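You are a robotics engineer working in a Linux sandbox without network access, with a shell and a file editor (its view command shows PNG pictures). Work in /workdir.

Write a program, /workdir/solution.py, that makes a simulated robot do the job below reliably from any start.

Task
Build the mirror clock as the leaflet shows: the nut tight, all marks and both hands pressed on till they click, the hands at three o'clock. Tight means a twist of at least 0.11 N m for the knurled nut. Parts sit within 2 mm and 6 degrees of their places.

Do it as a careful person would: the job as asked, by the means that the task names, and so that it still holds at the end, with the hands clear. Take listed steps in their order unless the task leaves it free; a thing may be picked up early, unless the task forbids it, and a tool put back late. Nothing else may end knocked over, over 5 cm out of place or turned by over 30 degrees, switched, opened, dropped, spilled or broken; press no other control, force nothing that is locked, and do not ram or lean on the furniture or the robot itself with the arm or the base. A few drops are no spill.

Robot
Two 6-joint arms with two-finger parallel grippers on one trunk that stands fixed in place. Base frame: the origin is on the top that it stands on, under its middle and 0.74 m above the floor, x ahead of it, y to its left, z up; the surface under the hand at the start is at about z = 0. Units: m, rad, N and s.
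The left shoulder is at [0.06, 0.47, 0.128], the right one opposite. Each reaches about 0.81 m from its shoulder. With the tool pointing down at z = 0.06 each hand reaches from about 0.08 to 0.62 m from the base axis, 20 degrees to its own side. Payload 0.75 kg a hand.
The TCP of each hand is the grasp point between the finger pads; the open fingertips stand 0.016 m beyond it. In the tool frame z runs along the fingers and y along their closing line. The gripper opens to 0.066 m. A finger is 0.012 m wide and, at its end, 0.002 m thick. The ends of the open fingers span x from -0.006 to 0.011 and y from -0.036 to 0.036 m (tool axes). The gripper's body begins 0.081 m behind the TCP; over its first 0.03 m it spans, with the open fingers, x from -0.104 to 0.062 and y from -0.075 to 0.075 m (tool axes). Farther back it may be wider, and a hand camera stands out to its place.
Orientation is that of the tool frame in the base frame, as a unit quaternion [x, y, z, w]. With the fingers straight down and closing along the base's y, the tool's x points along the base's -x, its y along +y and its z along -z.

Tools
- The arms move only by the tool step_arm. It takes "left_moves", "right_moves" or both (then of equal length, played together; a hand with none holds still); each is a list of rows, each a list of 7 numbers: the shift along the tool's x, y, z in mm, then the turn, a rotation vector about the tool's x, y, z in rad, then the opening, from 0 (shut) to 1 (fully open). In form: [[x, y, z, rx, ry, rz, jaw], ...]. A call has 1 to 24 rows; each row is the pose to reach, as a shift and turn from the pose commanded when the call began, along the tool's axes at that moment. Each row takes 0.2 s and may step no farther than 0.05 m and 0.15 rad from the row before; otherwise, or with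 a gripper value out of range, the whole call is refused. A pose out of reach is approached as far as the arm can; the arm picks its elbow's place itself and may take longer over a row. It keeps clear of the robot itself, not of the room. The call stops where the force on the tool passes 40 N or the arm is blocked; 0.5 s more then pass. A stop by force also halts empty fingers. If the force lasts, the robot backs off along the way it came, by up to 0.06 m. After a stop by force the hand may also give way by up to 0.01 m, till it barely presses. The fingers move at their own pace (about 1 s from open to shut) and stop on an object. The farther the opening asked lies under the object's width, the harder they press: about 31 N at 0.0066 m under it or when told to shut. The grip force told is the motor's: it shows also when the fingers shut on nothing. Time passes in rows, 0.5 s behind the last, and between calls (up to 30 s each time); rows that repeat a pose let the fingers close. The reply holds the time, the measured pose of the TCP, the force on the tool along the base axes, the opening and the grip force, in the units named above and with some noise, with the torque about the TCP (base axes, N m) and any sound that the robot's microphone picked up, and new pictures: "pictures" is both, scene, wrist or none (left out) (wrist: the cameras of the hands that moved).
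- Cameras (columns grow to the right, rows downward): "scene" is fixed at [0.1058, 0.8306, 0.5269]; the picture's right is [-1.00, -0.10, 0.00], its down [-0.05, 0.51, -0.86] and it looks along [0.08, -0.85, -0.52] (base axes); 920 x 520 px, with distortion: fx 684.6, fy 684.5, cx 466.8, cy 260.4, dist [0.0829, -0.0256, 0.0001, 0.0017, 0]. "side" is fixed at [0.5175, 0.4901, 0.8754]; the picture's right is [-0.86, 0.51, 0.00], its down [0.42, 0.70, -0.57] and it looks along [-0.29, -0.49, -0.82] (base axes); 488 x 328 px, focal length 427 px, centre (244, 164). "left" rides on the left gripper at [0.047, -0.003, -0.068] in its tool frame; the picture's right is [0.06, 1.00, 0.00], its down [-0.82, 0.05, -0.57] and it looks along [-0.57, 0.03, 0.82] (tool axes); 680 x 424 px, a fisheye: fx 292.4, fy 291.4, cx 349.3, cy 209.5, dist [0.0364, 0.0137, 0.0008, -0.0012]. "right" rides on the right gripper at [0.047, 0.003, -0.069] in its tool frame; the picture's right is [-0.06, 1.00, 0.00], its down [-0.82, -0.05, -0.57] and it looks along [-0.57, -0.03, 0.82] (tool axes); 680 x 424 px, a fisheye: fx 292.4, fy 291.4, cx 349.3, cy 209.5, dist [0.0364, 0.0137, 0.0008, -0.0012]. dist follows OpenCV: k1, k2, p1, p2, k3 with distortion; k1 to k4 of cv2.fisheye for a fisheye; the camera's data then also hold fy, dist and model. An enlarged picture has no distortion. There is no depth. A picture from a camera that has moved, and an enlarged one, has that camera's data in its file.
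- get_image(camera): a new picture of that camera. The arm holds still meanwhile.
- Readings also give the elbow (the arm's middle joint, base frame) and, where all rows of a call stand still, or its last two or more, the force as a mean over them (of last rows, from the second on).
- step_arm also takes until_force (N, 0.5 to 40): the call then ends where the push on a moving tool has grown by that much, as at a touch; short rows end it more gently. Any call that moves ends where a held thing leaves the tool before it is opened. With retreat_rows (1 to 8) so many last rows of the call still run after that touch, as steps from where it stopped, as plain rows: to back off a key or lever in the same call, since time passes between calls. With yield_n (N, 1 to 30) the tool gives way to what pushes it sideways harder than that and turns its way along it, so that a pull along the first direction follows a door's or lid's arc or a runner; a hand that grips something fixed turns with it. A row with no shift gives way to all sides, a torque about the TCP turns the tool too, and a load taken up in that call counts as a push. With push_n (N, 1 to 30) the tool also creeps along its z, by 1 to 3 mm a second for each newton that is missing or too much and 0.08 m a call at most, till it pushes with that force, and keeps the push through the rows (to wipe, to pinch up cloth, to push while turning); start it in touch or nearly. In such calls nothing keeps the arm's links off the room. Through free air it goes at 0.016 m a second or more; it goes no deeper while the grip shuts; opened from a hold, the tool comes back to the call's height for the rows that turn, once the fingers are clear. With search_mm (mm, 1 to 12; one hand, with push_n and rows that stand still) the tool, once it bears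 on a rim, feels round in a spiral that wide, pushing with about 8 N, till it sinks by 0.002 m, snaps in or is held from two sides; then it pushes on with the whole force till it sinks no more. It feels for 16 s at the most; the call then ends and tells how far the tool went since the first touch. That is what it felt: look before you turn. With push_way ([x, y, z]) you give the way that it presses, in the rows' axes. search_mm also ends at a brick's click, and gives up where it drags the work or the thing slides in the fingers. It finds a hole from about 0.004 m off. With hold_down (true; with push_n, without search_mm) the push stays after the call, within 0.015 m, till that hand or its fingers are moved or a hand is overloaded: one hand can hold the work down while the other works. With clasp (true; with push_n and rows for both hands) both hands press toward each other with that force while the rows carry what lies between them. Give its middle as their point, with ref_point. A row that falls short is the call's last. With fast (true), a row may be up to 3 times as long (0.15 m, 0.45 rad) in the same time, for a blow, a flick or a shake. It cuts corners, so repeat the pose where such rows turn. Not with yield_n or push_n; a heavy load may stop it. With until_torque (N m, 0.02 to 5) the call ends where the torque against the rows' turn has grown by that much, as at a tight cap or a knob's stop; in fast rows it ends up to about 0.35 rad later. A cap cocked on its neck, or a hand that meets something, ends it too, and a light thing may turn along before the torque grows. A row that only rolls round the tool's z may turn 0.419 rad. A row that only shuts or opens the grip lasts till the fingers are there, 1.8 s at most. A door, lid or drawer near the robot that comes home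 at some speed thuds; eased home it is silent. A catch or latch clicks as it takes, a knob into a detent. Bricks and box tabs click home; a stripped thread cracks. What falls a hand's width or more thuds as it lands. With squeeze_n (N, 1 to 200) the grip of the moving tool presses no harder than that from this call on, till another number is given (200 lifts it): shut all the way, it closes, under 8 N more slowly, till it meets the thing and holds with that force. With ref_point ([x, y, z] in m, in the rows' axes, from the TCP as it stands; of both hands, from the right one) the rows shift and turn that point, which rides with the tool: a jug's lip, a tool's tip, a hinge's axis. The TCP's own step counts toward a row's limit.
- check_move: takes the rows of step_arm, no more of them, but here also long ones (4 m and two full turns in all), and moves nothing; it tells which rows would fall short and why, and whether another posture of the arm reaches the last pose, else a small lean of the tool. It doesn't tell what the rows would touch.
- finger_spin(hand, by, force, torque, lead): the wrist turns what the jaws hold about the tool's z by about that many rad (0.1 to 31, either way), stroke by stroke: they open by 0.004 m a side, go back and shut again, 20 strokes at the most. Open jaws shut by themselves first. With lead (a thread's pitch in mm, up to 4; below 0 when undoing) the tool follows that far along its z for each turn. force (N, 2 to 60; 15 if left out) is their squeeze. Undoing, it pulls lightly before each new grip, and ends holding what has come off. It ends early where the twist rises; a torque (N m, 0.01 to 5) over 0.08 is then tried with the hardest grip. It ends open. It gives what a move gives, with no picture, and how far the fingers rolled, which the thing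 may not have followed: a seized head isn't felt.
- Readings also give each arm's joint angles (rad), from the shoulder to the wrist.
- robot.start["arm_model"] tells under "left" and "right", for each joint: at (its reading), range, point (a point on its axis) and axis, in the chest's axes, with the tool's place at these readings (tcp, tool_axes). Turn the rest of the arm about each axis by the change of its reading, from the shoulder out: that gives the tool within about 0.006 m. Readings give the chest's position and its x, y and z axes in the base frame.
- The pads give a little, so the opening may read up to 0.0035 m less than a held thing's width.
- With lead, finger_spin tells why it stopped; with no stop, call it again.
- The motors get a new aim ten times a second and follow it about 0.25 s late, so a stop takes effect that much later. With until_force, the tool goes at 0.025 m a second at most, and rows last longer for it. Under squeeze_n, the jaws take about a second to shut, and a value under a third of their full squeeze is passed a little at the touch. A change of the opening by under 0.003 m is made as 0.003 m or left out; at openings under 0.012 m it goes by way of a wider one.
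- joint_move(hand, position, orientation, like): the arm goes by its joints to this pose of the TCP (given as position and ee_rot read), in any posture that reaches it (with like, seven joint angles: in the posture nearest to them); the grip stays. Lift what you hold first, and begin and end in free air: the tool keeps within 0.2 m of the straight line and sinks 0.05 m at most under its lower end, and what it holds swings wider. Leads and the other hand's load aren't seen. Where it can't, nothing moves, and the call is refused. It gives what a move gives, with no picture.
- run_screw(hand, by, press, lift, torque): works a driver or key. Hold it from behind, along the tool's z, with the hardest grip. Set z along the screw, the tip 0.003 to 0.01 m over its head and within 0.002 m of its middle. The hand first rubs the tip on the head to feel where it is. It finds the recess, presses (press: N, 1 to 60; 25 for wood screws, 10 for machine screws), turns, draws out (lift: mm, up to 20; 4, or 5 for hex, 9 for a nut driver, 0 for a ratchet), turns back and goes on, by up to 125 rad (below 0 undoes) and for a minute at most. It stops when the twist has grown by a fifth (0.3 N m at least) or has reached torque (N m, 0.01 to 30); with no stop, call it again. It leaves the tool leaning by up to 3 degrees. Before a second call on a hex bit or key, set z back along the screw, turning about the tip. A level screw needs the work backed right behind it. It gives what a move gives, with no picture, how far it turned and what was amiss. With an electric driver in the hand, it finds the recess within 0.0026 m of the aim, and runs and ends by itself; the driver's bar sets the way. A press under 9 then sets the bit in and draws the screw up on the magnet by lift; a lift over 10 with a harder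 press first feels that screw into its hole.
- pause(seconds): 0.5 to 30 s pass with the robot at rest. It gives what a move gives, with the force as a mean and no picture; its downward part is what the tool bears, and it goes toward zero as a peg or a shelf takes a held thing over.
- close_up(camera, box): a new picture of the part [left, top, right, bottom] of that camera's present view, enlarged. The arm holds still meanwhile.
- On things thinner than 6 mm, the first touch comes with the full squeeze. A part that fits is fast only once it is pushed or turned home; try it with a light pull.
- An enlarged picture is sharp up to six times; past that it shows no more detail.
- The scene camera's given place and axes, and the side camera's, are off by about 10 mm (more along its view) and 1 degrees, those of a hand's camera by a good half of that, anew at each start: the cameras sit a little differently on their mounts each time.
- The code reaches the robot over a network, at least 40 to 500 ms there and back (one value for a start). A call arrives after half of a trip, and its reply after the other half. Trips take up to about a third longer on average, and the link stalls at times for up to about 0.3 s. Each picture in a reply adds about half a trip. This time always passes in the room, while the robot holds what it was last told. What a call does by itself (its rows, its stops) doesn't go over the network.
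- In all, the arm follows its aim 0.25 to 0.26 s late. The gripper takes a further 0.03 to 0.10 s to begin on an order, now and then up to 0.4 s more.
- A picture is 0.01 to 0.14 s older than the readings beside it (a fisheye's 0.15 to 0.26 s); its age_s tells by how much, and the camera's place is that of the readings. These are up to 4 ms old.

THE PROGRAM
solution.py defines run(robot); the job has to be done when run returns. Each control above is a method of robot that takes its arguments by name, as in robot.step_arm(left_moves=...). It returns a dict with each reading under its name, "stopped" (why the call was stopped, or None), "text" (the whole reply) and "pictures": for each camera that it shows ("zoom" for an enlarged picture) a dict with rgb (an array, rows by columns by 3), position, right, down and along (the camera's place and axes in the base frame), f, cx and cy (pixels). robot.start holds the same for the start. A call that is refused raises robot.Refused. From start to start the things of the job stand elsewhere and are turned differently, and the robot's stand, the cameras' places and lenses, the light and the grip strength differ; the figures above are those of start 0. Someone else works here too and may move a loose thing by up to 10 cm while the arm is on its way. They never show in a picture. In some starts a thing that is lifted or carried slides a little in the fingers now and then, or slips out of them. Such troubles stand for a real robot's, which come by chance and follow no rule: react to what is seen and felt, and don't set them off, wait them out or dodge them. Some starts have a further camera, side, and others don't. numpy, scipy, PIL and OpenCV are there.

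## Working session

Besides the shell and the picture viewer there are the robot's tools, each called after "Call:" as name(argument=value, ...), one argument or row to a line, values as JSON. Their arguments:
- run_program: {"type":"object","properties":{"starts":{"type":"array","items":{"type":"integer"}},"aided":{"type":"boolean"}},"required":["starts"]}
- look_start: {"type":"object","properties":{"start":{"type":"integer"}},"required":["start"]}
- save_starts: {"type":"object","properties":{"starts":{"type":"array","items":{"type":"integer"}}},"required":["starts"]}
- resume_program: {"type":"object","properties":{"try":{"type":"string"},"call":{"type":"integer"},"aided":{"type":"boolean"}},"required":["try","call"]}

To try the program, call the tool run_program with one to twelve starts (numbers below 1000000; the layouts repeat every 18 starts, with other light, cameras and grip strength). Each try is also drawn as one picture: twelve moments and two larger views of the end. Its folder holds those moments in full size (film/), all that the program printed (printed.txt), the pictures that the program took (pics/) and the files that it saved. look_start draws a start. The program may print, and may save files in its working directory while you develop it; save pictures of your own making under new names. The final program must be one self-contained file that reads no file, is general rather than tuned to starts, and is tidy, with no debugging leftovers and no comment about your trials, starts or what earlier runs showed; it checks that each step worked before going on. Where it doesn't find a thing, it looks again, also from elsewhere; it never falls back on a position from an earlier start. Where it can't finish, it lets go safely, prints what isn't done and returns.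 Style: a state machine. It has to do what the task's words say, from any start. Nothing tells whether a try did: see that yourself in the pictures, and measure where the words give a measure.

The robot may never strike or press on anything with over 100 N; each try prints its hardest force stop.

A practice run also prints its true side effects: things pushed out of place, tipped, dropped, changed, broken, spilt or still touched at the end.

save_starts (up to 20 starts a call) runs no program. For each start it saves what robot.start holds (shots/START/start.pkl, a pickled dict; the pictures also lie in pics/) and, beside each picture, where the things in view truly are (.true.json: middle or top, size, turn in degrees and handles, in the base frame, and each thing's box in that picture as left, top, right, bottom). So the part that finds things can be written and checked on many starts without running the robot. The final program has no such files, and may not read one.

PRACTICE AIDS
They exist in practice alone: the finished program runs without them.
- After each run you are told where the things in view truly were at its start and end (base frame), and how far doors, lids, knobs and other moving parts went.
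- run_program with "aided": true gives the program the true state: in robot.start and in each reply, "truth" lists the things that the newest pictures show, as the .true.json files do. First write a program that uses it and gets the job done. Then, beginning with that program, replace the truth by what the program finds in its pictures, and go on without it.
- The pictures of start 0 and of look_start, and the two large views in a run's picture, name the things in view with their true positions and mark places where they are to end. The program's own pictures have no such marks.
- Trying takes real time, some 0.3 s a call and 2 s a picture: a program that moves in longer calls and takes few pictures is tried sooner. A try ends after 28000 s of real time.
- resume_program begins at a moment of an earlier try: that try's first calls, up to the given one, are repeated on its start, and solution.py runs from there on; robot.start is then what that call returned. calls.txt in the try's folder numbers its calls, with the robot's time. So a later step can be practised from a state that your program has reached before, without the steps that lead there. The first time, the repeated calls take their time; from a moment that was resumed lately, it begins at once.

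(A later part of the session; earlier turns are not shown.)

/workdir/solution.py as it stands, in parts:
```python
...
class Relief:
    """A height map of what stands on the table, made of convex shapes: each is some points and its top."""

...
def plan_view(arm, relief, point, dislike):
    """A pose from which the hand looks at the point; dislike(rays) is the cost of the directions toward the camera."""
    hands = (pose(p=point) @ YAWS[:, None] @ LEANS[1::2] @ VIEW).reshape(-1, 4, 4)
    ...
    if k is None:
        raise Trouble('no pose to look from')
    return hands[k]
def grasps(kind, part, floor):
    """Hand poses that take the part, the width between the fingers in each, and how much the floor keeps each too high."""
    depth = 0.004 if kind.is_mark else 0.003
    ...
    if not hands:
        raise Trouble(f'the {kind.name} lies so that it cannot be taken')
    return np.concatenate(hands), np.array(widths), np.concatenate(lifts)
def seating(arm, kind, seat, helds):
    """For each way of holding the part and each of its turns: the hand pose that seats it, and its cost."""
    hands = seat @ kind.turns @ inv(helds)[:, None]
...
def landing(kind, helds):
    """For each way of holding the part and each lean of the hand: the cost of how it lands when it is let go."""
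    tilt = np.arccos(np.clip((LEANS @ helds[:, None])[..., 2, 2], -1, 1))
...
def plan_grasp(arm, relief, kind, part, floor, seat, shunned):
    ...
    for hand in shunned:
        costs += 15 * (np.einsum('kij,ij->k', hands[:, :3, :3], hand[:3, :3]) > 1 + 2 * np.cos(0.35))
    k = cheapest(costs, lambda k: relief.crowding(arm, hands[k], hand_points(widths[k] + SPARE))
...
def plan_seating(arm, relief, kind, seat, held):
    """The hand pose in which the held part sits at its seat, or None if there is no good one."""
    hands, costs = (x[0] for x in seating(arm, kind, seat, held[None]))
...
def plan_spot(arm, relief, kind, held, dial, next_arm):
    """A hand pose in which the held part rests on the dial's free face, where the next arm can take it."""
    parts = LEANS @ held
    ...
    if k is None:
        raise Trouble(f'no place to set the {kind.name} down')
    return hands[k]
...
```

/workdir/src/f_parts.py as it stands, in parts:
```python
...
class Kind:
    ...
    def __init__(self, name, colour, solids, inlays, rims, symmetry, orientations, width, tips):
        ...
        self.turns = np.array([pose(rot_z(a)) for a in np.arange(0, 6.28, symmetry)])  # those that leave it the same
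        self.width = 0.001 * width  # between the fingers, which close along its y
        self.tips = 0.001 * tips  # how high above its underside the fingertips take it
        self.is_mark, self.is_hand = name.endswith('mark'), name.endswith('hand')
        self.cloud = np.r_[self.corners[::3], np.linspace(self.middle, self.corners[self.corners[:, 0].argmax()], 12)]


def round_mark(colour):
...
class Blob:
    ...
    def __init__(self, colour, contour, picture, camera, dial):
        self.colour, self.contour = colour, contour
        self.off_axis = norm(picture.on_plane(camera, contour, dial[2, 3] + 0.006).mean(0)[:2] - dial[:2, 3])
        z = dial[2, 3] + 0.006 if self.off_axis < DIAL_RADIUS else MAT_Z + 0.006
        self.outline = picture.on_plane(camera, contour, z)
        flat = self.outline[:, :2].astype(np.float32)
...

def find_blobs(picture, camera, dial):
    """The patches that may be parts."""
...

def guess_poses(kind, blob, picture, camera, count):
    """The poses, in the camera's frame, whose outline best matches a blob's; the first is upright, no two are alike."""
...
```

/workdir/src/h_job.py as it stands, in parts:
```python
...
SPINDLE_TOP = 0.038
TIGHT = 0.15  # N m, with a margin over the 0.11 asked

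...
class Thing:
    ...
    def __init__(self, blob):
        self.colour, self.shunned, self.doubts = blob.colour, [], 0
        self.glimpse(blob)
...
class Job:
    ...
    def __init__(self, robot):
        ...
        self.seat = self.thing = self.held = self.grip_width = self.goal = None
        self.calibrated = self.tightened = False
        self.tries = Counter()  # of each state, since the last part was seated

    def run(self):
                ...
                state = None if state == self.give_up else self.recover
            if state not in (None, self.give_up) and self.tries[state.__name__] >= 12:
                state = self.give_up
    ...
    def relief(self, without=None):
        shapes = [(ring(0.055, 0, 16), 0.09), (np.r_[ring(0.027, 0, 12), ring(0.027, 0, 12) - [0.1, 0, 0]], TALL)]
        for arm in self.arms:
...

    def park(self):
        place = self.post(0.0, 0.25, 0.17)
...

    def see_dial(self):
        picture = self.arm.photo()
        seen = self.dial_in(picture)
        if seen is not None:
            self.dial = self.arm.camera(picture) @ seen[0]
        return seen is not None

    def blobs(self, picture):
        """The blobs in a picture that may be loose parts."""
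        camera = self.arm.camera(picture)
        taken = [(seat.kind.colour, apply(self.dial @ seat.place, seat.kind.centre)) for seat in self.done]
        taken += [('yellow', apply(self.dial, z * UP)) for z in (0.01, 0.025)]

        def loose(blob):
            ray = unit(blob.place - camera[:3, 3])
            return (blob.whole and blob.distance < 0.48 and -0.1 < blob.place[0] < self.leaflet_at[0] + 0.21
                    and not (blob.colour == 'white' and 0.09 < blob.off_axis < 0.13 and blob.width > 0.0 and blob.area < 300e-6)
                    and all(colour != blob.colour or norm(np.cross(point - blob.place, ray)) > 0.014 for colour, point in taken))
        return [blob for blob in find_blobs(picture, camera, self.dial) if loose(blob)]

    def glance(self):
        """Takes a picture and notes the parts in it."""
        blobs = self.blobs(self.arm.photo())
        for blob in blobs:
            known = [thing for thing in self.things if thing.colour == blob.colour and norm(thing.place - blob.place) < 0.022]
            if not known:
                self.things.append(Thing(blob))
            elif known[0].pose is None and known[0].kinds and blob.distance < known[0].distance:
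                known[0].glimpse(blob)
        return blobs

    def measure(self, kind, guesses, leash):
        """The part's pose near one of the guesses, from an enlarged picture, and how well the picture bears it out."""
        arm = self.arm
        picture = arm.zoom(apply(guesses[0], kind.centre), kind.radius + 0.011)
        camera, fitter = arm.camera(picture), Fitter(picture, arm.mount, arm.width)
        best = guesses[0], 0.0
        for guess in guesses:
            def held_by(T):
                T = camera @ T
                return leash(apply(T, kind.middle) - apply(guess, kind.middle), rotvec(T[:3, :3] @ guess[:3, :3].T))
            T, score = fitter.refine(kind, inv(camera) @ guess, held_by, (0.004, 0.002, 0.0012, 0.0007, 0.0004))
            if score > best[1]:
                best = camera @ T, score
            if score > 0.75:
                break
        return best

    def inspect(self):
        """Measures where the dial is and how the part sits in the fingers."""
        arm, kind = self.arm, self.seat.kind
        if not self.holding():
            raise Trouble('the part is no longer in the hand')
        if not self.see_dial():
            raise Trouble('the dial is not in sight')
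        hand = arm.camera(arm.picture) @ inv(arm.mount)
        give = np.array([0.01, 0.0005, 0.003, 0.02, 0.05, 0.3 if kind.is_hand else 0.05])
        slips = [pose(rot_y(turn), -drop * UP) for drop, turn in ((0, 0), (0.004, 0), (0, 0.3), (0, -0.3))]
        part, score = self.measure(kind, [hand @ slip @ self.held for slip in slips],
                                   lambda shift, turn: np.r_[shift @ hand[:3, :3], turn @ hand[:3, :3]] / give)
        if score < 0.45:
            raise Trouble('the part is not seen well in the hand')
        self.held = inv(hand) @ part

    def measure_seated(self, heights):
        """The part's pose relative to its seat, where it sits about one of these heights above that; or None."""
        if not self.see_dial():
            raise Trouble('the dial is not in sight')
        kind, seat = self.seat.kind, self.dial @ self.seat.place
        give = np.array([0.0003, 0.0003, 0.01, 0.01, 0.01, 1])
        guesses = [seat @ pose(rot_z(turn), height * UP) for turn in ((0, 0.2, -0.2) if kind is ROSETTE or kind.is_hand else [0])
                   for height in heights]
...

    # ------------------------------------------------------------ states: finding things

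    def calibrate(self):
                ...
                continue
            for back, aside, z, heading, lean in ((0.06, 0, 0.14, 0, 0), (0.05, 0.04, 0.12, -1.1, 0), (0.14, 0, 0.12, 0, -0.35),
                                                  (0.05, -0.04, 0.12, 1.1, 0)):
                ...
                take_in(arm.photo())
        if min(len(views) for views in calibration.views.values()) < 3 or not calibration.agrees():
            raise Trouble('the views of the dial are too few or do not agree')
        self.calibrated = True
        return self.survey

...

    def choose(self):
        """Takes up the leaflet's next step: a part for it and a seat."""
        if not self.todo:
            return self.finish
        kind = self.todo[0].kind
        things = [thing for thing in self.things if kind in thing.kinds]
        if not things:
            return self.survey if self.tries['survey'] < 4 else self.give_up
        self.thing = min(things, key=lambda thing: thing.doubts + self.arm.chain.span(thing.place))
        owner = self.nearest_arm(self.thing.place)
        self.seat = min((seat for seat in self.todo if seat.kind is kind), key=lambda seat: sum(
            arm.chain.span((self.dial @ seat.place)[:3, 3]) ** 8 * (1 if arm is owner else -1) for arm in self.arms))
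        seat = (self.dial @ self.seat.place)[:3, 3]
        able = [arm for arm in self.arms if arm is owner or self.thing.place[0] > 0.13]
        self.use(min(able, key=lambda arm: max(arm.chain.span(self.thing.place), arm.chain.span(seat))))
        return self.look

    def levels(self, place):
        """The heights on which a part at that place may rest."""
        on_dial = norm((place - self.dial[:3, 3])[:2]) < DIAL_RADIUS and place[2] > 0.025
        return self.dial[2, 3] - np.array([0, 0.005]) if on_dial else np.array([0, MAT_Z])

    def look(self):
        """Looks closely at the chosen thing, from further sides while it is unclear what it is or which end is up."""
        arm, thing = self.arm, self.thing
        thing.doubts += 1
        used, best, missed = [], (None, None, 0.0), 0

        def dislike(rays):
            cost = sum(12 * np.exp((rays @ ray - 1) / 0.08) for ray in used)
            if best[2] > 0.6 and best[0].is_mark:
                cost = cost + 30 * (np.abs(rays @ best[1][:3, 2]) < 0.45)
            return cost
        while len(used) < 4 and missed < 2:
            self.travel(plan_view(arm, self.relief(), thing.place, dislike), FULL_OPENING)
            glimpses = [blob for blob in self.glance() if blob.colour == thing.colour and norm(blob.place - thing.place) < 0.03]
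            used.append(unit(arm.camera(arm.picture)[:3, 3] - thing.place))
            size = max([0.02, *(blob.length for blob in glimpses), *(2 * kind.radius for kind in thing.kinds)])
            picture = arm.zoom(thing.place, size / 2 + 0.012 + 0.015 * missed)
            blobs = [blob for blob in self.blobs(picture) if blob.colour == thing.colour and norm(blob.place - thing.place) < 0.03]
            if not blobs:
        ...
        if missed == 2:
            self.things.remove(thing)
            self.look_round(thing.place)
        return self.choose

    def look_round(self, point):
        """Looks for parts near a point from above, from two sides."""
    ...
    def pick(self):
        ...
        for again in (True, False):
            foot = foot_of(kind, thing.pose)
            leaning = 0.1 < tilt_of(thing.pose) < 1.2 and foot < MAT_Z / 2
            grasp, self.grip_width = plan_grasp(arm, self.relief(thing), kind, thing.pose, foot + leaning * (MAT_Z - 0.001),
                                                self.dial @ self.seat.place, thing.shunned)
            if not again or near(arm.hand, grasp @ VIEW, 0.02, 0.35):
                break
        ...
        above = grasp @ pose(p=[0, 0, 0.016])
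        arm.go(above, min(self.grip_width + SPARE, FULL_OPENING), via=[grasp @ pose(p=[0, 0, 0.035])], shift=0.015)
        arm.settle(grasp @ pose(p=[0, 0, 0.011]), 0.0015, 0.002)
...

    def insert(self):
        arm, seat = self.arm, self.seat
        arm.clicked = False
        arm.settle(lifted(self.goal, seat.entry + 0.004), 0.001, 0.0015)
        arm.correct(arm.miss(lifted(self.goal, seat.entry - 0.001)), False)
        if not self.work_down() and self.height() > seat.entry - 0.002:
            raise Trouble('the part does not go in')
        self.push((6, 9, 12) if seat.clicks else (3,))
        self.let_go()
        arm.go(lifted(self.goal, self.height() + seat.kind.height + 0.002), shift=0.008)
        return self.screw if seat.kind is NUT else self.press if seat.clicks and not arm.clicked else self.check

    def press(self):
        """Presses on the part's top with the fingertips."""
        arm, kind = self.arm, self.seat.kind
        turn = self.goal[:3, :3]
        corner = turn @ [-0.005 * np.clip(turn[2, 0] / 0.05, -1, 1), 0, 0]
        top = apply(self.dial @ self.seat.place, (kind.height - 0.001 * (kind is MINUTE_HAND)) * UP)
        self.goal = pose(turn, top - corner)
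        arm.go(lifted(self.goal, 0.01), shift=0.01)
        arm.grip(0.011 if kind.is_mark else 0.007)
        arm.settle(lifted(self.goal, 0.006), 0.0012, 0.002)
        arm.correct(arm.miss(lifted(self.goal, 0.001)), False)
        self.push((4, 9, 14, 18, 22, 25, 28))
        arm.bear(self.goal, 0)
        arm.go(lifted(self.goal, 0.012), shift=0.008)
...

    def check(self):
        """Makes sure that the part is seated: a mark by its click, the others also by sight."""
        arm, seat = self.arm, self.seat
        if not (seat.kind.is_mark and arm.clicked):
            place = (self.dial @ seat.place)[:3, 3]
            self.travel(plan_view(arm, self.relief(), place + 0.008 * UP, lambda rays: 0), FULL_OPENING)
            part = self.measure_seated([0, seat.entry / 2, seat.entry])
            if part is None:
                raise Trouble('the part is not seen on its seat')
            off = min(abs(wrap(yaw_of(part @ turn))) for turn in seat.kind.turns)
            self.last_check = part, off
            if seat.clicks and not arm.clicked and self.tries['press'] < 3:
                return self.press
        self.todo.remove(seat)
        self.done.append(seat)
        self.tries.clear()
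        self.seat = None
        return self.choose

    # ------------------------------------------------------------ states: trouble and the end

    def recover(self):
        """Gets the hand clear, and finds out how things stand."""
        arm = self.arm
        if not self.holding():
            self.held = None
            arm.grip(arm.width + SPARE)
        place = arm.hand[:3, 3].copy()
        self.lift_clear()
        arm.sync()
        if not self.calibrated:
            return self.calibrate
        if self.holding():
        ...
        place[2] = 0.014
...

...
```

```bash
cd /workdir && cat > src/g_plan.py <<'EOF'


# ---------------------------------------------------------------- planning

WRIST = np.array([0.003, 0, 0.216])  # in the hand frame
VIEW = pose(p=[-0.012, 0, 0.05])  # from a grasp to where the hand looks at it
TALL = 1.0
LEANS = np.array([pose(rot_y(a)) for a in np.linspace(-0.6, 0.6, 13)])
YAWS = np.array([pose(rot_z(a)) for a in np.arange(24) * np.pi / 12])
SPARE = 0.013  # by how much the fingers open beyond a part


def lattice(xs, ys, zs):
    return np.stack(np.meshgrid(xs, ys, zs), -1).reshape(-1, 3)


def hand_points(opening):
    """Points on the gripper in the hand frame; all but the fingers' are set low to leave them more room."""
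    fingers = [lattice([-0.0065 - 0.3 * z, 0.0055 + 0.2 * z],
                       np.outer([-1, 1], [opening / 2, min(opening / 2 + 0.002 + 0.5 * z, 0.075)]).ravel(), [z])
               for z in (0, 0.005, 0.01, 0.018, 0.028, 0.04, 0.055)]
    rail = lattice([-0.03, 0, 0.03], np.linspace(-0.078, 0.078, 7), [0.075])
    bracket = lattice(np.linspace(0.03, 0.11, 4), [-0.03, 0, 0.03], [0.088, 0.14])
    camera = lattice([-0.065, -0.045, -0.025], [-0.025, 0, 0.025], [0.062])
    return np.concatenate([*fingers, rail, bracket, camera, ring(0.035, 0, 8) + WRIST])


class Relief:
    """A height map of what stands on the table, made of convex shapes: each is some points and its top."""

    STEP, CORNER, SHAPE = 0.002, np.array([-0.3, -0.8]), (800, 550)
    TIGHT, WIDE = 0.002, 0.012

    def __init__(self, shapes):
        heights = np.zeros(self.SHAPE, np.float32)
        for points, top in sorted(shapes, key=lambda shape: shape[1]):
            cv2.fillConvexPoly(heights, cv2.convexHull(self.cells(points)), float(top))
        self.maps = {margin: cv2.dilate(heights, cv2.getStructuringElement(cv2.MORPH_ELLIPSE, (size, size)))
                     for margin in (self.TIGHT, self.WIDE) for size in [2 * round(margin / self.STEP) + 1]}

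    def cells(self, points):
        cells = np.round((points[..., :2] - self.CORNER) / self.STEP)
        return np.clip(cells, 0, np.array(self.SHAPE[::-1]) - 1).astype(np.int32)

    def rise(self, points, margin):
        """How far each set of points has to rise to clear all low things, and whether a tall one is in its way."""
        cells = self.cells(points)
        heights = self.maps[margin][cells[..., 1], cells[..., 0]]
        return (np.where(heights < TALL, heights, 0) - points[..., 2]).max(-1), (heights >= TALL).any(-1)

    def crowding(self, arm, hands, points):
        """The cost of how near to other things the hand, with these points, and the forearm come in each pose."""
        wrist = (hands[:, :3, :3] @ WRIST + hands[:, :3, 3])[:, None]
        back = (arm.chain.shoulder - wrist) * [1, 1, 0]
        along = wrist + np.linspace(0, 1, 10)[:, None] * (back - 0.12 * unit(back))
        aside = 0.035 * np.cross(UP, unit(back))
        points = np.concatenate([points @ np.swapaxes(hands[:, :3, :3], 1, 2) + hands[:, None, :3, 3],
                                 along + aside, along - aside], 1)
        (tight, blocked), (wide, close) = self.rise(points, self.TIGHT), self.rise(points, self.WIDE)
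        return np.where(blocked, np.inf, (tight > 0) * (40 + 2000 * tight) + 3 * (wide > 0) + 5 * close)

    def cost(self, arm, hands, points, steepest=np.pi):
        """How awkward and how crowded each hand pose is; infinite where it cannot be had or leans more than `steepest`."""
        wrist = hands[..., :3, :3] @ WRIST + hands[..., :3, 3] - arm.chain.shoulder
        reach = np.linalg.norm(wrist + 0.03 * UP, axis=-1)
        tilt = np.arccos(np.clip(hands[..., 2, 2], -1, 1))
        heading = wrap(np.arctan2(hands[..., 1, 0], hands[..., 0, 0]) - np.arctan2(wrist[..., 1], wrist[..., 0]))
        costs = (tilt / 0.3) ** 2 + (heading / 1.5) ** 2 + (np.maximum(reach - 0.55, 0) / 0.025) ** 2
        possible = (reach < 0.597) & (np.abs(heading) < 2.85) & (tilt < steepest)
        costs[possible] += self.crowding(arm, hands[possible], points)
        return np.where(possible, costs, np.inf)


def cheapest(arm, hands, costs):
    """The index of the cheapest hand pose that the arm can take and rise from, or None."""
    for k in np.argsort(costs)[:min(200, np.isfinite(costs).sum())]:
        if arm.posture(hands[k]) is not None and arm.posture(lifted(hands[k], 0.03)) is not None:
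            return k
    return None


def plan_view(arm, relief, point, dislike):
    """A pose from which the hand looks at the point; dislike(rays) is the cost of the directions toward the camera."""
    hands = (pose(p=point) @ YAWS[:, None] @ LEANS[::2] @ VIEW).reshape(-1, 4, 4)
    rays = unit((hands @ arm.mount)[:, :3, 3] - point)
    k = cheapest(arm, hands, relief.cost(arm, hands, hand_points(FULL_OPENING)) + dislike(rays))
    if k is None:
        raise Trouble('no pose to look from')
    return hands[k]


def grasps(kind, part, floor):
    """Hand poses that take the part, the width between the fingers in each, and how much the floor keeps each too high."""
    depth = 0.004 if kind.is_mark else 0.003
    ways = [(turn[:3, 1], [0, 0, kind.tips + depth], kind.width) for turn in kind.turns]
    if kind.is_hand:
        ways.append((-ways[0][0], *ways[0][1:]))
    if kind.is_mark:
        ways += [(sense * UP, kind.middle, kind.height) for sense in (-1, 1)]
    tips = lattice([-0.005, 0.005], [-(kind.width + SPARE) / 2, (kind.width + SPARE) / 2], [0])
    hands, widths, lifts = [], [], []
    for axis, point, width in ways:
        across = part[:3, :3] @ axis
        if abs(across[2]) < 0.45:
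            up = unit(UP - across[2] * across)
            leaning = pose(np.c_[np.cross(across, up), across, up], apply(part, point)) @ LEANS @ pose(p=-depth * UP)
            lift = np.maximum(floor + 0.0025 - (leaning[:, 2, :3] @ tips.T).min(1) - leaning[:, 2, 3], 0) / leaning[:, 2, 2]
            leaning[:, :3, 3] += lift[:, None] * leaning[:, :3, 2]
            hands.append(leaning)
            widths += [width] * len(lift)
            lifts.append(lift)
    if not hands:
        raise Trouble(f'the {kind.name} lies so that it cannot be taken')
    return np.concatenate(hands), np.array(widths), np.concatenate(lifts)


def seating(arm, relief, kind, seat, helds):
    """For each way of holding the part and each of its turns: the hand pose that seats it, and its cost."""
    hands = seat @ kind.turns @ inv(helds)[:, None]
    return hands, relief.cost(arm, lifted(hands, 0.003), hand_points(kind.width + SPARE), 0.42)


def landing(kind, helds):
    """For each way of holding the part and each lean of the hand: the cost of how it lands when it is let go."""
    tilt = np.arccos(np.clip((LEANS @ helds[:, None])[..., 2, 2], -1, 1))
    lying = np.where((np.abs(tilt - np.pi / 2) < 0.42) & kind.is_mark, 30 + ((tilt - np.pi / 2) / 0.2) ** 2, np.inf)
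    return np.where(tilt < 0.65, (tilt / 0.22) ** 2, lying)


def plan_grasp(arm, relief, kind, part, seat, shunned):
    """The hand pose that takes the part so that it can be seated, or else set down well; the width it takes, and its cost."""
    foot = foot_of(kind, part)
    on_edge = 0.1 < tilt_of(part) < 1.2 and foot < MAT_Z / 2
    hands, widths, lifts = grasps(kind, part, foot + on_edge * (MAT_Z - 0.001))
    helds = inv(hands) @ part
    direct = seating(arm, relief, kind, seat, helds)[1].min(1)
    indirect = 12 + (landing(kind, helds) + (np.arccos(LEANS[:, 2, 2]) / 0.3) ** 2).min(1)
    costs = (relief.cost(arm, hands, hand_points(kind.width + SPARE)) + relief.crowding(arm, hands @ VIEW, hand_points(FULL_OPENING))
             + np.minimum(direct, indirect) + (lifts / 0.0015) ** 2 + (hands[:, 2, 1] / 0.12) ** 2)
    if kind is ROSETTE:
        costs += (helds[:, 0, 2] / 0.1) ** 2
    for hand in shunned:
        costs += 15 * (np.einsum('kij,ij->k', hands[:, :3, :3], hand[:3, :3]) > 1 + 2 * np.cos(0.35))
    k = cheapest(arm, hands, costs)
    return (None, None, np.inf) if k is None else (hands[k], widths[k], costs[k])


def plan_seating(arm, relief, kind, seat, held):
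    """The hand pose in which the held part sits at its seat, or None if there is no good one."""
    hands, costs = (x[0] for x in seating(arm, relief, kind, seat, held[None]))
    k = cheapest(arm, hands, costs + 0.1 * np.linalg.norm(hands[:, :3, :3] - arm.hand[:3, :3], axis=(1, 2)))
    return None if k is None else hands[k]


def plan_spot(arm, relief, kind, held, dial, next_arm):
    """A hand pose in which the held part rests on the dial's free face, where the next arm can take it."""
    parts = LEANS @ held
    leans = LEANS.copy()
    leans[:, :2, 3] = -(parts[:, :3, :3] @ kind.middle + parts[:, :3, 3])[:, :2]
    leans[:, 2, 3] = [-foot_of(kind, part) for part in parts]
    spots = np.array([pose(p=p) for p in apply(dial, np.r_[ring(0.046, 0, 12), ring(0.058, 0, 12)])])
    hands = spots[:, None, None] @ YAWS[:, None] @ leans
    far = np.array([max(next_arm.chain.span(spot[:3, 3]) - 0.45, 0) / 0.04 for spot in spots])
    points = np.r_[hand_points(arm.width + SPARE), apply(held, kind.cloud)]
    costs = relief.cost(arm, lifted(hands, 0.002), points) + landing(kind, held[None])[0] + far[:, None, None] ** 2
    hands = hands.reshape(-1, 4, 4)
    k = cheapest(arm, hands, costs.ravel() + 0.1 * np.linalg.norm(hands[:, :3, :3] - arm.hand[:3, :3], axis=(1, 2)))
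    if k is None:
        raise Trouble(f'no place to set the {kind.name} down')
    return hands[k]


def plan_path(arm, relief, goal, points):
    """Poses by which the hand, with these points, gets to the goal: over low things, and round tall ones."""
    chain, start = arm.chain, arm.hand
    if near(start, goal, 0.008, 0.15):
        return []
    free = [*(chain.shoulder + rot_z(-0.75 * arm.sign) @ [0.3, 0, 0])[:2], 0.1]
    turned_to = [pose(rot_z(chain.bearing(free) - chain.bearing(T[:3, 3])) @ T[:3, :3], free) for T in (start, goal)]
    best = None
    for stops in ([], turned_to[1:], turned_to[:1], turned_to):
        poses = [start]
        for a, b in zip([start, *stops], [*stops, goal]):
            count = 1 + int(max(norm(a[:3, 3] - b[:3, 3]) / 0.025, abs(chain.heading(a) - chain.heading(b)) / 0.13))
            poses += [chain.between(a, b, (k + 1) / count) for k in range(count)]
        crowding = relief.crowding(arm, lifted(np.array(poses), 0.5), points)
        faults = np.minimum(crowding / 50, 2).sum() + 0.5 * len(stops)
        if best is None or faults < best[0]:
            best = faults, poses
        if faults < 0.5:
            break
    poses = best[1]
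    needs = np.array([T[2, 3] + max(relief.rise(apply(T, points), relief.WIDE)[0] + 0.01, 0) for T in poses])
    needs = np.max([needs, np.r_[needs[1:], 0], np.r_[0, needs[:-1]]], 0)
    heights = np.minimum(np.maximum.accumulate(needs), np.maximum.accumulate(needs[::-1])[::-1])
    poses = [lifted(T, z - T[2, 3]) for T, z in zip(poses, heights)]
    return [T for T in poses if arm.posture(T) is not None]
EOF
python3 - <<'EOF'
import pickle,numpy as np
st=pickle.load(open('/workdir/shots/0/start.pkl','rb')); print(st['arm_model']['left']['range']); print(st['arm_model']['left']['at'])
EOF
cat > t36.py <<'EOF'
from dev import *
for s in range(18):
    print(s,[(t['name'][:3],np.round(np.array(t['centre'])*1000).astype(int).tolist(),t['tilt']) for t in truth(s) if t['tilt']>3])
EOF
python3 t36.py
```

```text
[[-3.05433, 3.05433], [-1.81514, 1.22173], [0.0, 0.0], [0.03491, 3.10669], [-3.05433, 3.05433], [-1.8326, 2.19911], [-3.05433, 3.05433]]
[0.8779, 0.15743, 0.0, 1.20532, 0.0007, 1.79926, 0.87266]
0 [('gre', [157, -161, 11], 90), ('gre', [287, -365, 11], 90), ('yel', [165, -278, 12], 29)]
1 [('cen', [285, 342, 11], 13), ('gre', [67, 326, 12], 35)]
2 [('yel', [106, -338, 11], 90), ('yel', [115, 223, 12], 29)]
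3 [('yel', [205, -360, 12], 28)]
4 [('red', [154, -277, 10], 90), ('red', [277, 288, 13], 27)]
5 [('cen', [352, 383, 12], 17), ('gre', [166, 358, 12], 29), ('knu', [320, -308, 9], 25), ('red', [164, 210, 11], 27)]
6 []
7 [('cen', [324, 349, 10], 11), ('red', [120, -261, 14], 38), ('yel', [129, -359, 12], 31)]
8 [('gre', [156, 375, 11], 90), ('red', [163, -151, 12], 32), ('yel', [165, -303, 12], 28)]
9 []
10 []
11 [('gre', [232, -467, 11], 90), ('knu', [334, -453, 11], 37), ('red', [164, 95, 12], 42), ('yel', [177, -465, 11], 90)]
12 []
13 [('red', [167, -277, 13], 28)]
14 [('yel', [162, -266, 11], 90)]
15 []
16 [('red', [185, 351, 10], 90)]
17 []
```

```bash
cd /workdir && python3 - <<'EOF'
import re
s=open('src/h_job.py').read()
def rep(a,b,n=1):
    global s
    assert s.count(a)==n,(s.count(a),a)
    s=s.replace(a,b)
def between(a,b,new):
    global s
    i=s.index(a); j=s.index(b,i); s=s[:i]+new+s[j:]
rep("TIGHT = 0.15  # N m, with a margin over the 0.11 asked","""TIGHT = 0.14  # N m, with a margin over the 0.11 asked
ASKEW = np.radians(4)  # likewise, under the 6 degrees allowed
PATIENCE = {'choose': 60, 'look': 40, 'survey': 5, 'screw': 5}  # tries of a state for one part; 12 for the others""")
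rep("self.colour, self.shunned, self.doubts = blob.colour, [], 0","self.colour, self.shunned, self.doubts, self.sightings = blob.colour, [], 0, 1")
rep("""        self.calibrated = self.tightened = False
""","""        self.calibrated = self.dial_seen = self.tightened = False
""")
rep("self.tries[state.__name__] >= 12:","self.tries[state.__name__] >= PATIENCE.get(state.__name__, 12):")
rep("(np.r_[ring(0.027, 0, 12), ring(0.027, 0, 12) - [0.1, 0, 0]], TALL)","(np.r_[ring(0.025, 0, 12), ring(0.025, 0, 12) - [0.1, 0, 0]], TALL)")
rep("""    def park(self):""","""    def over_dial(self, back, aside, z, heading=0.0, lean=0.0):
        \"\"\"A hand pose given from the dial's middle, as seen from the working arm's shoulder.\"\"\"
        chain, middle = self.arm.chain, self.dial[:3, 3]
        span = min(chain.span(middle) - back, 0.51)
        return self.post(chain.bearing(middle) + aside / span, span, z, heading, lean)

    def on_dial(self, place):
        return norm((place - self.dial[:3, 3])[:2]) < DIAL_RADIUS and place[2] > 0.025

    def park(self):""")
between("    def see_dial(self):","    def measure(self",'''    def see_dial(self):
        picture = self.arm.photo()
        seen = self.dial_in(picture)
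        self.dial_seen = seen is not None
        if not self.dial_seen:
            raise Trouble('the dial is not in sight')
        self.dial = self.arm.camera(picture) @ seen[0]

    def blobs(self, picture):
        """The blobs in a picture that may be loose parts."""
        camera = self.arm.camera(picture)
        taken = [(seat.kind.colour, apply(self.dial @ seat.place, seat.kind.centre)) for seat in self.done]
        taken += [('yellow', apply(self.dial, z * UP)) for z in (0.01, 0.025)]

        def loose(blob):
            ray = unit(blob.place - camera[:3, 3])
            off_trunk = norm(blob.place[:2]) > (0.12 if blob.colour == 'white' else 0.055)
            return (blob.whole and blob.distance < 0.48 and off_trunk and -0.1 < blob.place[0] < self.leaflet_at[0] + 0.23
                    and all(colour != blob.colour or norm(np.cross(point - blob.place, ray)) > 0.014 for colour, point in taken))
        return [blob for blob in find_blobs(picture, camera, self.dial) if loose(blob)]

    def glance(self):
        """Takes a picture and notes the parts in it."""
        blobs = self.blobs(self.arm.photo())
        for blob in blobs:
            known = [thing for thing in self.things if thing.colour == blob.colour and norm(thing.place - blob.place) < 0.022]
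            if not known:
                self.things.append(Thing(blob))
                continue
            thing = min(known, key=lambda thing: norm(thing.place - blob.place))
            thing.sightings += 1
            if thing.pose is None and thing.kinds and blob.distance < thing.distance:
                thing.glimpse(blob)
        return blobs

''')
between("    def measure(self","    # ------------------------------------------------------------ states: finding",'''    def measure(self, kind, guesses, leash):
        """The part's pose near one of the guesses, from an enlarged picture, and how well the picture bears it out."""
        arm = self.arm
        middle, half = (kind.middle + [0.012, 0, 0], 0.032) if kind.is_hand else (kind.middle, kind.radius + 0.011)
        picture = arm.zoom(apply(guesses[0], middle), half)
        camera, fitter = arm.camera(picture), Fitter(picture, arm.mount, arm.width)
        best = guesses[0], 0.0
        for guess in guesses:
            def held_by(T):
                T = camera @ T
                return leash(apply(T, kind.middle) - apply(guess, kind.middle), rotvec(T[:3, :3] @ guess[:3, :3].T))
            T, score = fitter.refine(kind, inv(camera) @ guess, held_by, (0.004, 0.002, 0.0012, 0.0007, 0.0004))
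            if score > best[1]:
                best = camera @ T, score
            if score > 0.75:
                break
        return best

    def inspect(self):
        """Measures where the dial is and how the part sits in the fingers."""
        arm, kind = self.arm, self.seat.kind
        if not self.holding():
            raise Trouble('the part is no longer in the hand')
        self.see_dial()
        hand = arm.camera(arm.picture) @ inv(arm.mount)
        give = np.array([0.01, 0.0005, 0.003, 0.02, 0.05, 0.3 if kind.is_hand else 0.05])
        slips = [pose(rot_y(turn), [aside, 0, -drop]) for aside, drop, turn in (
            (0, 0, 0), (0, 0.004, 0), (0, 0, 0.3), (0, 0, -0.3), (0.004, 0, 0), (-0.004, 0, 0))]
        guesses = [hand @ slip @ self.held @ turn for turn in kind.skews for slip in slips]
        part, score = self.measure(kind, guesses, lambda shift, turn: np.r_[shift @ hand[:3, :3], turn @ hand[:3, :3]] / give)
        if score < 0.45:
            raise Trouble('the part is not seen well in the hand')
        self.held = inv(hand) @ part

    def measure_seated(self, heights):
        """The part's pose relative to its seat, where it sits about one of these heights above that; or None."""
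        self.see_dial()
        kind, seat = self.seat.kind, self.dial @ self.seat.place
        give = np.array([0.0001, 0.0001, 0.01, 0.01, 0.01, 1])
        guesses = [lifted(seat, height) @ turn for turn in kind.skews for height in heights]
        part, score = self.measure(kind, guesses, lambda shift, turn: np.r_[shift, turn] / give)
        return inv(seat) @ part if score > 0.5 else None

    def views(self, point, wish=lambda rays: 0):
        """Takes the hand to one view of the point after another, and yields the direction toward the camera in each."""
        arm, used = self.arm, []
        for _ in range(4):
            self.travel(plan_view(arm, self.relief(), point,
                                  lambda rays: wish(rays) + sum(12 * np.exp((rays @ ray - 1) / 0.08) for ray in used)), FULL_OPENING)
            used.append(unit((arm.hand @ arm.mount)[:3, 3] - point))
            yield used[-1]

''')
between("            for back, aside, z, heading, lean in","        if min(len(views)",'''            for view in ((0.06, 0, 0.14), (0.05, 0.04, 0.12, -1.1), (0.14, 0, 0.12, 0, -0.35), (0.05, -0.04, 0.12, 1.1)):
                self.travel(self.over_dial(*view))
                take_in(arm.photo())
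''')
rep("        self.calibrated = True\n","        self.calibrated = self.dial_seen = True\n")
between("    def choose(self):","    def look_round(",'''    def choose(self):
        """Takes up the leaflet's next step: a part for it, a seat and an arm."""
        if not self.todo:
            return self.finish
        kind = self.todo[0].kind
        things = [thing for thing in self.things if kind in thing.kinds]
        if not things:
            return self.survey
        self.thing = thing = min(things, key=lambda thing: thing.doubts + 2 * (thing.sightings < 2) - self.on_dial(thing.place)
                                 + self.arm.chain.span(thing.place))
        owner = self.nearest_arm(thing.place)
        self.seat = min((seat for seat in self.todo if seat.kind is kind), key=lambda seat: sum(
            arm.chain.span((self.dial @ seat.place)[:3, 3]) ** 8 * (1 if arm is owner else -1) for arm in self.arms))
        part, relief = pose(p=thing.place - kind.centre) if thing.pose is None else thing.pose, self.relief(thing)
        costs = {arm: plan_grasp(arm, relief, kind, part, self.dial @ self.seat.place, thing.shunned)[2] for arm in self.arms}
        self.use(min(self.arms, key=lambda arm: min(costs[arm], 500) + (arm is not owner) * (3 if thing.pose is None else 0.5)))
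        return self.look

    def look(self):
        """Looks closely at the chosen thing, from further sides while it is unclear what it is or which end is up."""
        arm, thing = self.arm, self.thing
        thing.doubts += 1
        best, missed = (None, None, 0.0), 0

        def end_on(rays):
            return 30 * (np.abs(rays @ best[1][:3, 2]) < 0.45) if best[2] > 0.6 and best[0].is_mark else 0

        def at_thing(blobs):
            return sorted((blob for blob in blobs if blob.colour == thing.colour and norm(blob.place - thing.place) < 0.03),
                          key=lambda blob: norm(blob.place - thing.place))
        for ray in self.views(thing.place, end_on):
            size = max([0.02, *(blob.length for blob in at_thing(self.glance())), *(2 * kind.radius for kind in thing.kinds)])
            picture = arm.zoom(thing.place, size / 2 + 0.012 + 0.015 * missed)
            blobs = at_thing(self.blobs(picture))
            missed += not blobs
            if blobs:
                levels = self.dial[2, 3] - np.array([0, 0.005]) if self.on_dial(blobs[0].place) else np.array([0, MAT_Z])
                kind, part, score = recognise(Fitter(picture, arm.mount, arm.width), arm.camera(picture), blobs[0], levels)
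                if kind and kind.is_mark and abs(ray @ part[:3, 2]) < 0.3:
                    score = min(score, 0.61)
                if score > best[2]:
                    best = kind, part, score
            if best[2] > 0.75 or missed >= min(thing.sightings, 2):
                break
        if best[2] > 0.6:
            thing.know(*best[:2])
            return self.pick if best[0] is self.seat.kind else self.choose
        if best[0] is None:
            self.things.remove(thing)
            if thing.sightings > 1:
                self.look_round(thing.place)
        elif thing.doubts >= 2:
            thing.kinds = []
        return self.choose

''')
rep("""            foot = foot_of(kind, thing.pose)
            leaning = 0.1 < tilt_of(thing.pose) < 1.2 and foot < MAT_Z / 2
            grasp, self.grip_width = plan_grasp(arm, self.relief(thing), kind, thing.pose, foot + leaning * (MAT_Z - 0.001),
                                                self.dial @ self.seat.place, thing.shunned)
""","""            grasp, self.grip_width, _ = plan_grasp(arm, self.relief(thing), kind, thing.pose, self.dial @ self.seat.place,
                                                   thing.shunned)
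            if grasp is None:
                raise Trouble('the part is out of reach')
""")
rep("arm.go(above, min(self.grip_width + SPARE, FULL_OPENING),","arm.go(above, min(kind.width + SPARE, FULL_OPENING),")
rep("""        self.things.remove(thing)
        self.lift_clear()""","""        self.things = [other for other in self.things if norm(other.place - thing.place) > 0.012]
        self.lift_clear()""")
between("    def insert(self):","    def press(self):",'''    def insert(self):
        """Puts the held part into its socket or onto the spindle, and pushes it home as far as the grip allows."""
        arm, seat = self.arm, self.seat
        arm.clicked = False
        arm.settle(lifted(self.goal, seat.entry + 0.004), 0.001, 0.0015)
        arm.correct(arm.miss(lifted(self.goal, seat.entry - 0.001)), False)
        if not self.work_down() and self.tries['insert'] % 3:
            raise Trouble('the part does not go in')
        if seat.kind.is_hand and not arm.clicked:
            self.inspect()
            self.goal = self.dial @ seat.place @ inv(self.held)
            if abs(arm.miss(self.goal)[5]) > ASKEW / 3:
                arm.roll(arm.miss(self.goal)[5], 0.1)
        self.push((6, 9, 12) if seat.clicks else (3,))
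        if not self.holding():
            raise Trouble('the part is no longer in the hand')
        self.let_go()
        arm.go(lifted(self.goal, self.height() + seat.kind.height + 0.002), shift=0.008)
        return self.screw if seat.kind is NUT else self.press if seat.kind.is_mark and not arm.clicked else self.check

''')
rep("""        arm.go(lifted(self.goal, 0.01), shift=0.01)
        arm.grip(0.011 if kind.is_mark else 0.007)
""","""        self.travel(lifted(self.goal, 0.012))
        arm.grip(0.011 if kind.is_mark else 0.007)
""")
rep("""        self.push((4, 9, 14, 18, 22, 25, 28))
""","""        self.push((4, 9, 14, 18, 22, 25, 28))
""")
between("    def check(self):","    # ------------------------------------------------------------ states: trouble",'''    def check(self):
        """Makes sure that the part is seated: by its click or its tightness, and by sight where that is not enough."""
        arm, seat, kind = self.arm, self.seat, self.seat.kind
        if self.tightened if kind is NUT else kind.is_mark and arm.clicked:
            return self.tick_off
        for _ in self.views(apply(self.dial @ seat.place, 0.008 * UP)):
            part = self.measure_seated(np.linspace(0, seat.entry, 4))
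            if part is not None:
                break
        else:
            raise Trouble('the part is not seen on its seat')
        skew = min(abs(wrap(yaw_of(part @ turn))) for turn in kind.turns)
        if kind is NUT:
            return self.screw
        if seat.clicks and arm.clicked:
            if skew > ASKEW:
                print(f'The {kind.name} stands {np.degrees(skew):.1f} degrees off.')
            return self.tick_off
        if part[2, 3] < seat.engaged + 0.001 and (skew < ASKEW or kind.is_mark):
            if not seat.clicks:
                return self.tick_off
            if self.tries['press'] < 2 * self.tries['insert']:
                return self.press
        self.thing.know(kind, self.dial @ seat.place @ part)
        self.thing.shunned = []
        self.things.append(self.thing)
        return self.pick

    def tick_off(self):
        self.todo.remove(self.seat)
        self.done.append(self.seat)
        self.tries.clear()
        return self.choose

''')
rep("""        if self.holding():
            return self.set_down if""","""        if not self.dial_seen:
            return self.find_dial
        if self.holding():
            return self.set_down if""")
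rep("""    def give_up(self):""",'''    def find_dial(self):
        """Looks for the dial from higher up, each time from another side."""
        back, aside = ((0.05, 0), (0.05, 0.09), (0.05, -0.09), (0.14, 0))[(self.tries['find_dial'] - 1) % 4]
        self.travel(self.over_dial(back, aside, 0.19))
        self.see_dial()
        return self.recover

    def give_up(self):''')
open('src/h_job.py','w').write(s)

s=open('src/f_parts.py').read()
rep("""        self.width = 0.001 * width""","""        self.is_mark, self.is_hand = name.endswith('mark'), name.endswith('hand')
        skews = (0.15, 0.3, 0.45) if self.is_hand else (0.2,) if symmetry > ROUND else ()
        self.skews = [pose(rot_z(a)) for a in (0, *np.outer(skews, [1, -1]).ravel())]  # those by which it may be off
        self.width = 0.001 * width""")
rep("""        self.is_mark, self.is_hand = name.endswith('mark'), name.endswith('hand')
        self.cloud""","""        self.cloud""")
between("def find_blobs(","def guess_poses(",'''def stands_out(blob, picture, mask, dial):
    """Whether a blob is filled with its colour, and is no mere shine on the table or a piece of the dial's white rim."""
    x, y, width, height = cv2.boundingRect(blob.contour.astype(np.int32))
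    gap = 1.5 if picture.fisheye else 5
    window = np.s_[max(y - 15, 0):y + height + 15, max(x - 15, 0):x + width + 15]
    inside = cv2.fillPoly(np.zeros_like(mask), [blob.contour.astype(np.int32)], 1)[window]
    if mask[window][inside > 0].mean() < 0.55:
        return False
    if blob.colour != 'white':
        return True
    tone, outside = tones(picture.rgb[window], 0.6), cv2.distanceTransform(1 - inside, cv2.DIST_L2, 3)
    steps = tone[(outside > gap) & (outside < 2.7 * gap)] - np.median(tone[inside > 0], 0)
    on_rim = np.abs(np.linalg.norm(blob.outline[:, :2] - dial[:2, 3], axis=1) - DIAL_RADIUS) < 0.012
    return np.percentile(np.linalg.norm(steps, axis=1), 25) > 0.12 and on_rim.mean() < 0.7


def find_blobs(picture, camera, dial):
    """The patches that may be parts."""
    blobs = []
    size = 3 if picture.fisheye else 9
    for colour, mask in colour_masks(picture).items():
        mask = cv2.morphologyEx(mask.astype(np.uint8), cv2.MORPH_CLOSE, np.ones((size, size), np.uint8))
        if not picture.fisheye:
            mask = cv2.morphologyEx(mask, cv2.MORPH_OPEN, np.ones((5, 5), np.uint8))
        found = [Blob(colour, contour[:, 0].astype(float), picture, camera, dial)
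                 for contour in cv2.findContours(mask, cv2.RETR_EXTERNAL, cv2.CHAIN_APPROX_NONE)[0]
                 if cv2.contourArea(contour) > 4 * size * size]
        blobs += [blob for blob in found if blob.kinds() and stands_out(blob, picture, mask, dial)]
    return blobs


''')
rep("""        self.off_axis = norm(picture.on_plane(camera, contour, dial[2, 3] + 0.006).mean(0)[:2] - dial[:2, 3])
        z = dial[2, 3] + 0.006 if self.off_axis < DIAL_RADIUS else MAT_Z + 0.006
""","""        off_axis = norm(picture.on_plane(camera, contour, dial[2, 3] + 0.006).mean(0)[:2] - dial[:2, 3])
        z = dial[2, 3] + 0.006 if off_axis < DIAL_RADIUS else MAT_Z + 0.006
""")
open('src/f_parts.py','w').write(s)

s=open('src/g_plan.py').read()
rep("""    needs = np.max([needs, np.r_[needs[1:], 0], np.r_[0, needs[:-1]]], 0)
""","""    needs = np.max([needs, np.r_[needs[1:], 0], np.r_[0, needs[:-1]]], 0).clip(CRUISE * (not near(start, goal, 0.08, np.pi)))
""")
rep("SPARE = 0.013","CRUISE = 0.09  # the least height of a longer move\nSPARE = 0.013")
open('src/g_plan.py','w').write(s)
EOF
cat > t37.py <<'EOF'
from dev import *
import rp
for run in('012_start15','012_start12'):
  V=pickle.load(open(f'my/views_{run}.pkl','rb')); TT=truth(int(run[-2:])); r=Stub(); r.start=rp.rgb(rp.calls(run)[0][2]); job=Job(r); S={s.name:s for s in leaflet()}
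  good=0; bad=[]
  for v in V:
    if v['zoom'] or v['dial'] is None or v['n']>670 or v['held'] is not None: continue
    p=loadpic(v['file']); job.dial=v['dial']; job.leaflet_at=v['dial'][:3,3]*[1,1,0]; job.done=[S[n] for n in v['done']]; job.arm.camera=lambda p:v['cam']
    for b in job.blobs(p):
        if min(norm(b.place[:2]-t['centre'][:2]) for t in TT)<0.025: good+=1
        else: bad.append((v['n'],b.colour,np.round(b.place*1000).astype(int).tolist()))
  print(good,bad)
EOF
python3 t37.py
```

```text
174 [(4, 'white', [293, 171, 14]), (61, 'yellow', [228, 102, 43]), (61, 'white', [218, 81, 43]), (97, 'white', [336, -71, 44]), (100, 'white', [337, -74, 44]), (195, 'yellow', [264, -220, 14]), (200, 'yellow', [267, -225, 14]), (200, 'white', [291, 108, 42]), (202, 'yellow', [269, -220, 14]), (222, 'yellow', [265, -220, 14]), (225, 'yellow', [266, -222, 14]), (225, 'white', [209, 76, 44]), (288, 'white', [212, 77, 43]), (391, 'orange', [257, -11, 42]), (391, 'white', [487, -109, 14]), (513, 'red', [240, -27, 43]), (558, 'white', [208, 81, 43]), (574, 'yellow', [348, -260, 14]), (578, 'white', [310, 77, 43])]
135 [(20, 'yellow', [198, -257, 14]), (37, 'yellow', [320, -237, 14]), (69, 'red', [283, -234, 14]), (69, 'yellow', [311, -230, 14]), (72, 'white', [156, 67, 43]), (75, 'red', [291, -242, 14]), (75, 'yellow', [174, 190, 14]), (77, 'yellow', [171, 193, 14]), (77, 'white', [165, 83, 43]), (79, 'red', [291, -239, 14]), (79, 'white', [228, 90, 43]), (82, 'red', [292, -240, 14]), (133, 'white', [243, -80, 43]), (133, 'white', [289, -71, 43]), (155, 'red', [74, 38, 14]), (155, 'red', [105, -5, 43]), (155, 'red', [160, -35, 43]), (158, 'red', [68, -21, 14]), (158, 'red', [159, -35, 43]), (176, 'red', [171, -35, 43]), (195, 'red', [170, -33, 42]), (214, 'red', [-83, 191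, 14]), (214, 'red', [170, -35, 41]), (232, 'red', [169, -35, 42]), (252, 'red', [170, -34, 42]), (270, 'red', [170, -34, 41]), (290, 'red', [170, -32, 40]), (310, 'red', [170, -33, 42]), (327, 'red', [169, -34, 41]), (346, 'red', [170, -34, 41])]
```

```bash
cd /workdir && python3 - <<'EOF'
s=open('src/f_parts.py').read()
def rep(a,b,n=1):
    global s
    assert s.count(a)==n,(s.count(a),a)
    s=s.replace(a,b)
rep("""        off_axis = norm(picture.on_plane(camera, contour, dial[2, 3] + 0.006).mean(0)[:2] - dial[:2, 3])
""","""        off_axis = norm(picture.on_plane(camera, contour, dial[2, 3] + 0.006).mean(0)[:2] - dial[:2, 3])
        radii = np.linalg.norm(picture.on_plane(camera, contour, dial[2, 3]) - dial[:3, 3], axis=1)
        self.on_rim = np.mean(np.abs(radii - DIAL_RADIUS) < 0.012) > 0.65
""")
rep("""    on_rim = np.abs(np.linalg.norm(blob.outline[:, :2] - dial[:2, 3], axis=1) - DIAL_RADIUS) < 0.012
""","")
rep("and on_rim.mean() < 0.7","and not blob.on_rim")
rep("def stands_out(blob, picture, mask, dial)","def stands_out(blob, picture, mask)")
rep("stands_out(blob, picture, mask, dial)","stands_out(blob, picture, mask)")
open('src/f_parts.py','w').write(s)
EOF
python3 t37.py | grep -o "([0-9]*, 'white'[^)]*)"
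cat > tplan.py <<'EOF'
from dev import *
import time
def dial_of(st):
    D=[]
    for side in('left','right'):
        p=Picture(st['pictures'][side]); d=spot_dial(p,p.read)
        if d is not None: D.append(d[:3,3])
    return pose(p=[*np.mean(D,0)[:2],DIAL_Z]) if D else None
def part_pose(t,rng):
    k=BYNAME[t['name']]; c=np.array(t['centre']); R=rot_z(np.radians(t['yaw']))
    if t['tilt']>80: R=rot_z(rng.uniform(0,6.28))@rot_y(np.pi/2)
    elif t['tilt']>3: R=(rot_y(-np.radians(t['tilt'])) if abs(c[1])<0.36 and c[0]<0.21 else rot_x(-np.sign(c[1])*np.radians(t['tilt'])))@R
    return k,pose(R,c-R@k.centre)
def test(s,seed=0,verbose=False):
    rng=np.random.default_rng(seed)
    st=pickle.load(open(f'shots/{s}/start.pkl','rb')); r=Stub(); r.start=st; job=Job(r)
    job.dial=DIALS[s]; job.leaflet_at=job.dial[:3,3]*[1,1,0]; out=[]
    def teleport(goal,opening=None):
        a=job.arm; rel=job.relief(); pts=job.points(opening or 0); path=plan_path(a,rel,goal,pts)
        if path:
            c=rel.crowding(a,np.array(path[1:-1] or path),pts)
            if c.max()>30: out.append(f'PATH{c.max():.0f}')
        q=a.posture(goal); assert q is not None; a.q=q; a.read=goal; a.width=opening or a.width
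    job.travel=teleport
    for t in truth(s):
        k,T=part_pose(t,rng); th=Thing.__new__(Thing); th.colour,th.shunned,th.doubts,th.sightings=k.colour,[],0,2; th.know(k,T); job.things.append(th)
    n=0
    while job.todo and n<40:
        n+=1; job.choose(); a,th,kind=job.arm,job.thing,job.seat.kind; seat=job.dial@job.seat.place
        try:
            next(job.views(th.place))
            g,w,c=plan_grasp(a,job.relief(th),kind,th.pose,seat,[])
            if g is None: out.append(f'NOGRASP {job.seat.name} {th.place}'); break
            teleport(g@VIEW,FULL_OPENING); job.things.remove(th); job.held=inv(g)@th.pose; a.width=w
            goal=plan_seating(a,job.relief(),kind,seat,job.held)
            tag=f"{a.side[0]}:{kind.name[0]}{job.seat.name.split()[-1] if kind.is_mark else kind.name[1]}:{c:.0f}"
            if goal is None or job.held[2,2]<0.9:
                sp=plan_spot(a,job.relief(),kind,job.held,job.dial,job.nearest_arm(seat[:3,3])); teleport(lifted(sp,0.012))
                T=sp@job.held; tl=np.degrees(tilt_of(T)); T=pose(turn_between(T[:3,2],UP)@T[:3,:3],[*apply(T,kind.middle)[:2],DIAL_Z]); th.know(kind,T); th.doubts=-1; job.things.append(th); job.held=None
                out.append(tag+f'>down{tl:.0f}')
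            else:
                teleport(lifted(goal,job.seat.entry+0.011)); job.held=None; job.tick_off()
                if c>8 or verbose or tilt_of(goal)>0.25: out.append(tag+f't{np.degrees(tilt_of(goal)):.0f}')
        except Trouble as e: out.append(f'!!{job.seat.name} {e}'); break
    print(s,np.round(job.dial[:2,3]*1000),'OK' if not job.todo else 'FAIL',' '.join(out),flush=True)
if os.path.exists('my/dials.pkl'): DIALS=pickle.load(open('my/dials.pkl','rb'))
else:
    DIALS={s:dial_of(pickle.load(open(f'shots/{s}/start.pkl','rb'))) for s in range(18)}; pickle.dump(DIALS,open('my/dials.pkl','wb'))
if __name__=='__main__':
    for s in (map(int,sys.argv[1:]) if sys.argv[1:] else range(18)):
        if DIALS[s] is None: print(s,'no dial'); continue
        t=time.time(); test(s)
    print(time.time()-t)
EOF
python3 tplan.py
```

```text
(4, 'white', [293, 171, 14])
(200, 'white', [291, 108, 42])
(391, 'white', [487, -109, 14])
(133, 'white', [243, -80, 43])
0 [297.  -7.] OK r:g2:23>down21 r:g4:23>down21
1 [204.  -6.] OK l:g10:3t18
2 [254. -14.] OK l:r6:7t23 r:y1:43>down96
3 [244. -13.] OK l:r6:3t17
4 [319. -65.] OK l:r9:4t15 l:r6:10t23 r:r12:25>down33 l:y11:2t17 l:ho:7t17
5 [331.  35.] OK l:r12:11t21 l:g10:3t23 r:nu:6t19
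6 [303. -60.] OK 
7 [257.  -0.] OK r:r12:4t21 r:y1:12t24 r:mi:7t17
8 [298.  41.] OK r:r3:9t17 l:g10:26>down21
9 [310.  38.] OK r:mi:9t11
10 [266.  -4.] OK 
11 [ 307. -106.] OK l:r6:12t23 r:y1:40>down27 r:g2:27>down27 l:ro:12>down11 r:nu:5t20 r:ho:8t11
12 [196. -11.] OK 
13 [301. -51.] OK 
14 [320.  38.] OK r:y1:23>down27
15 [263. -19.] OK 
16 [255.   3.] OK l:r9:23>down21
17 [261.  -9.] OK 
4.511040449142456
```

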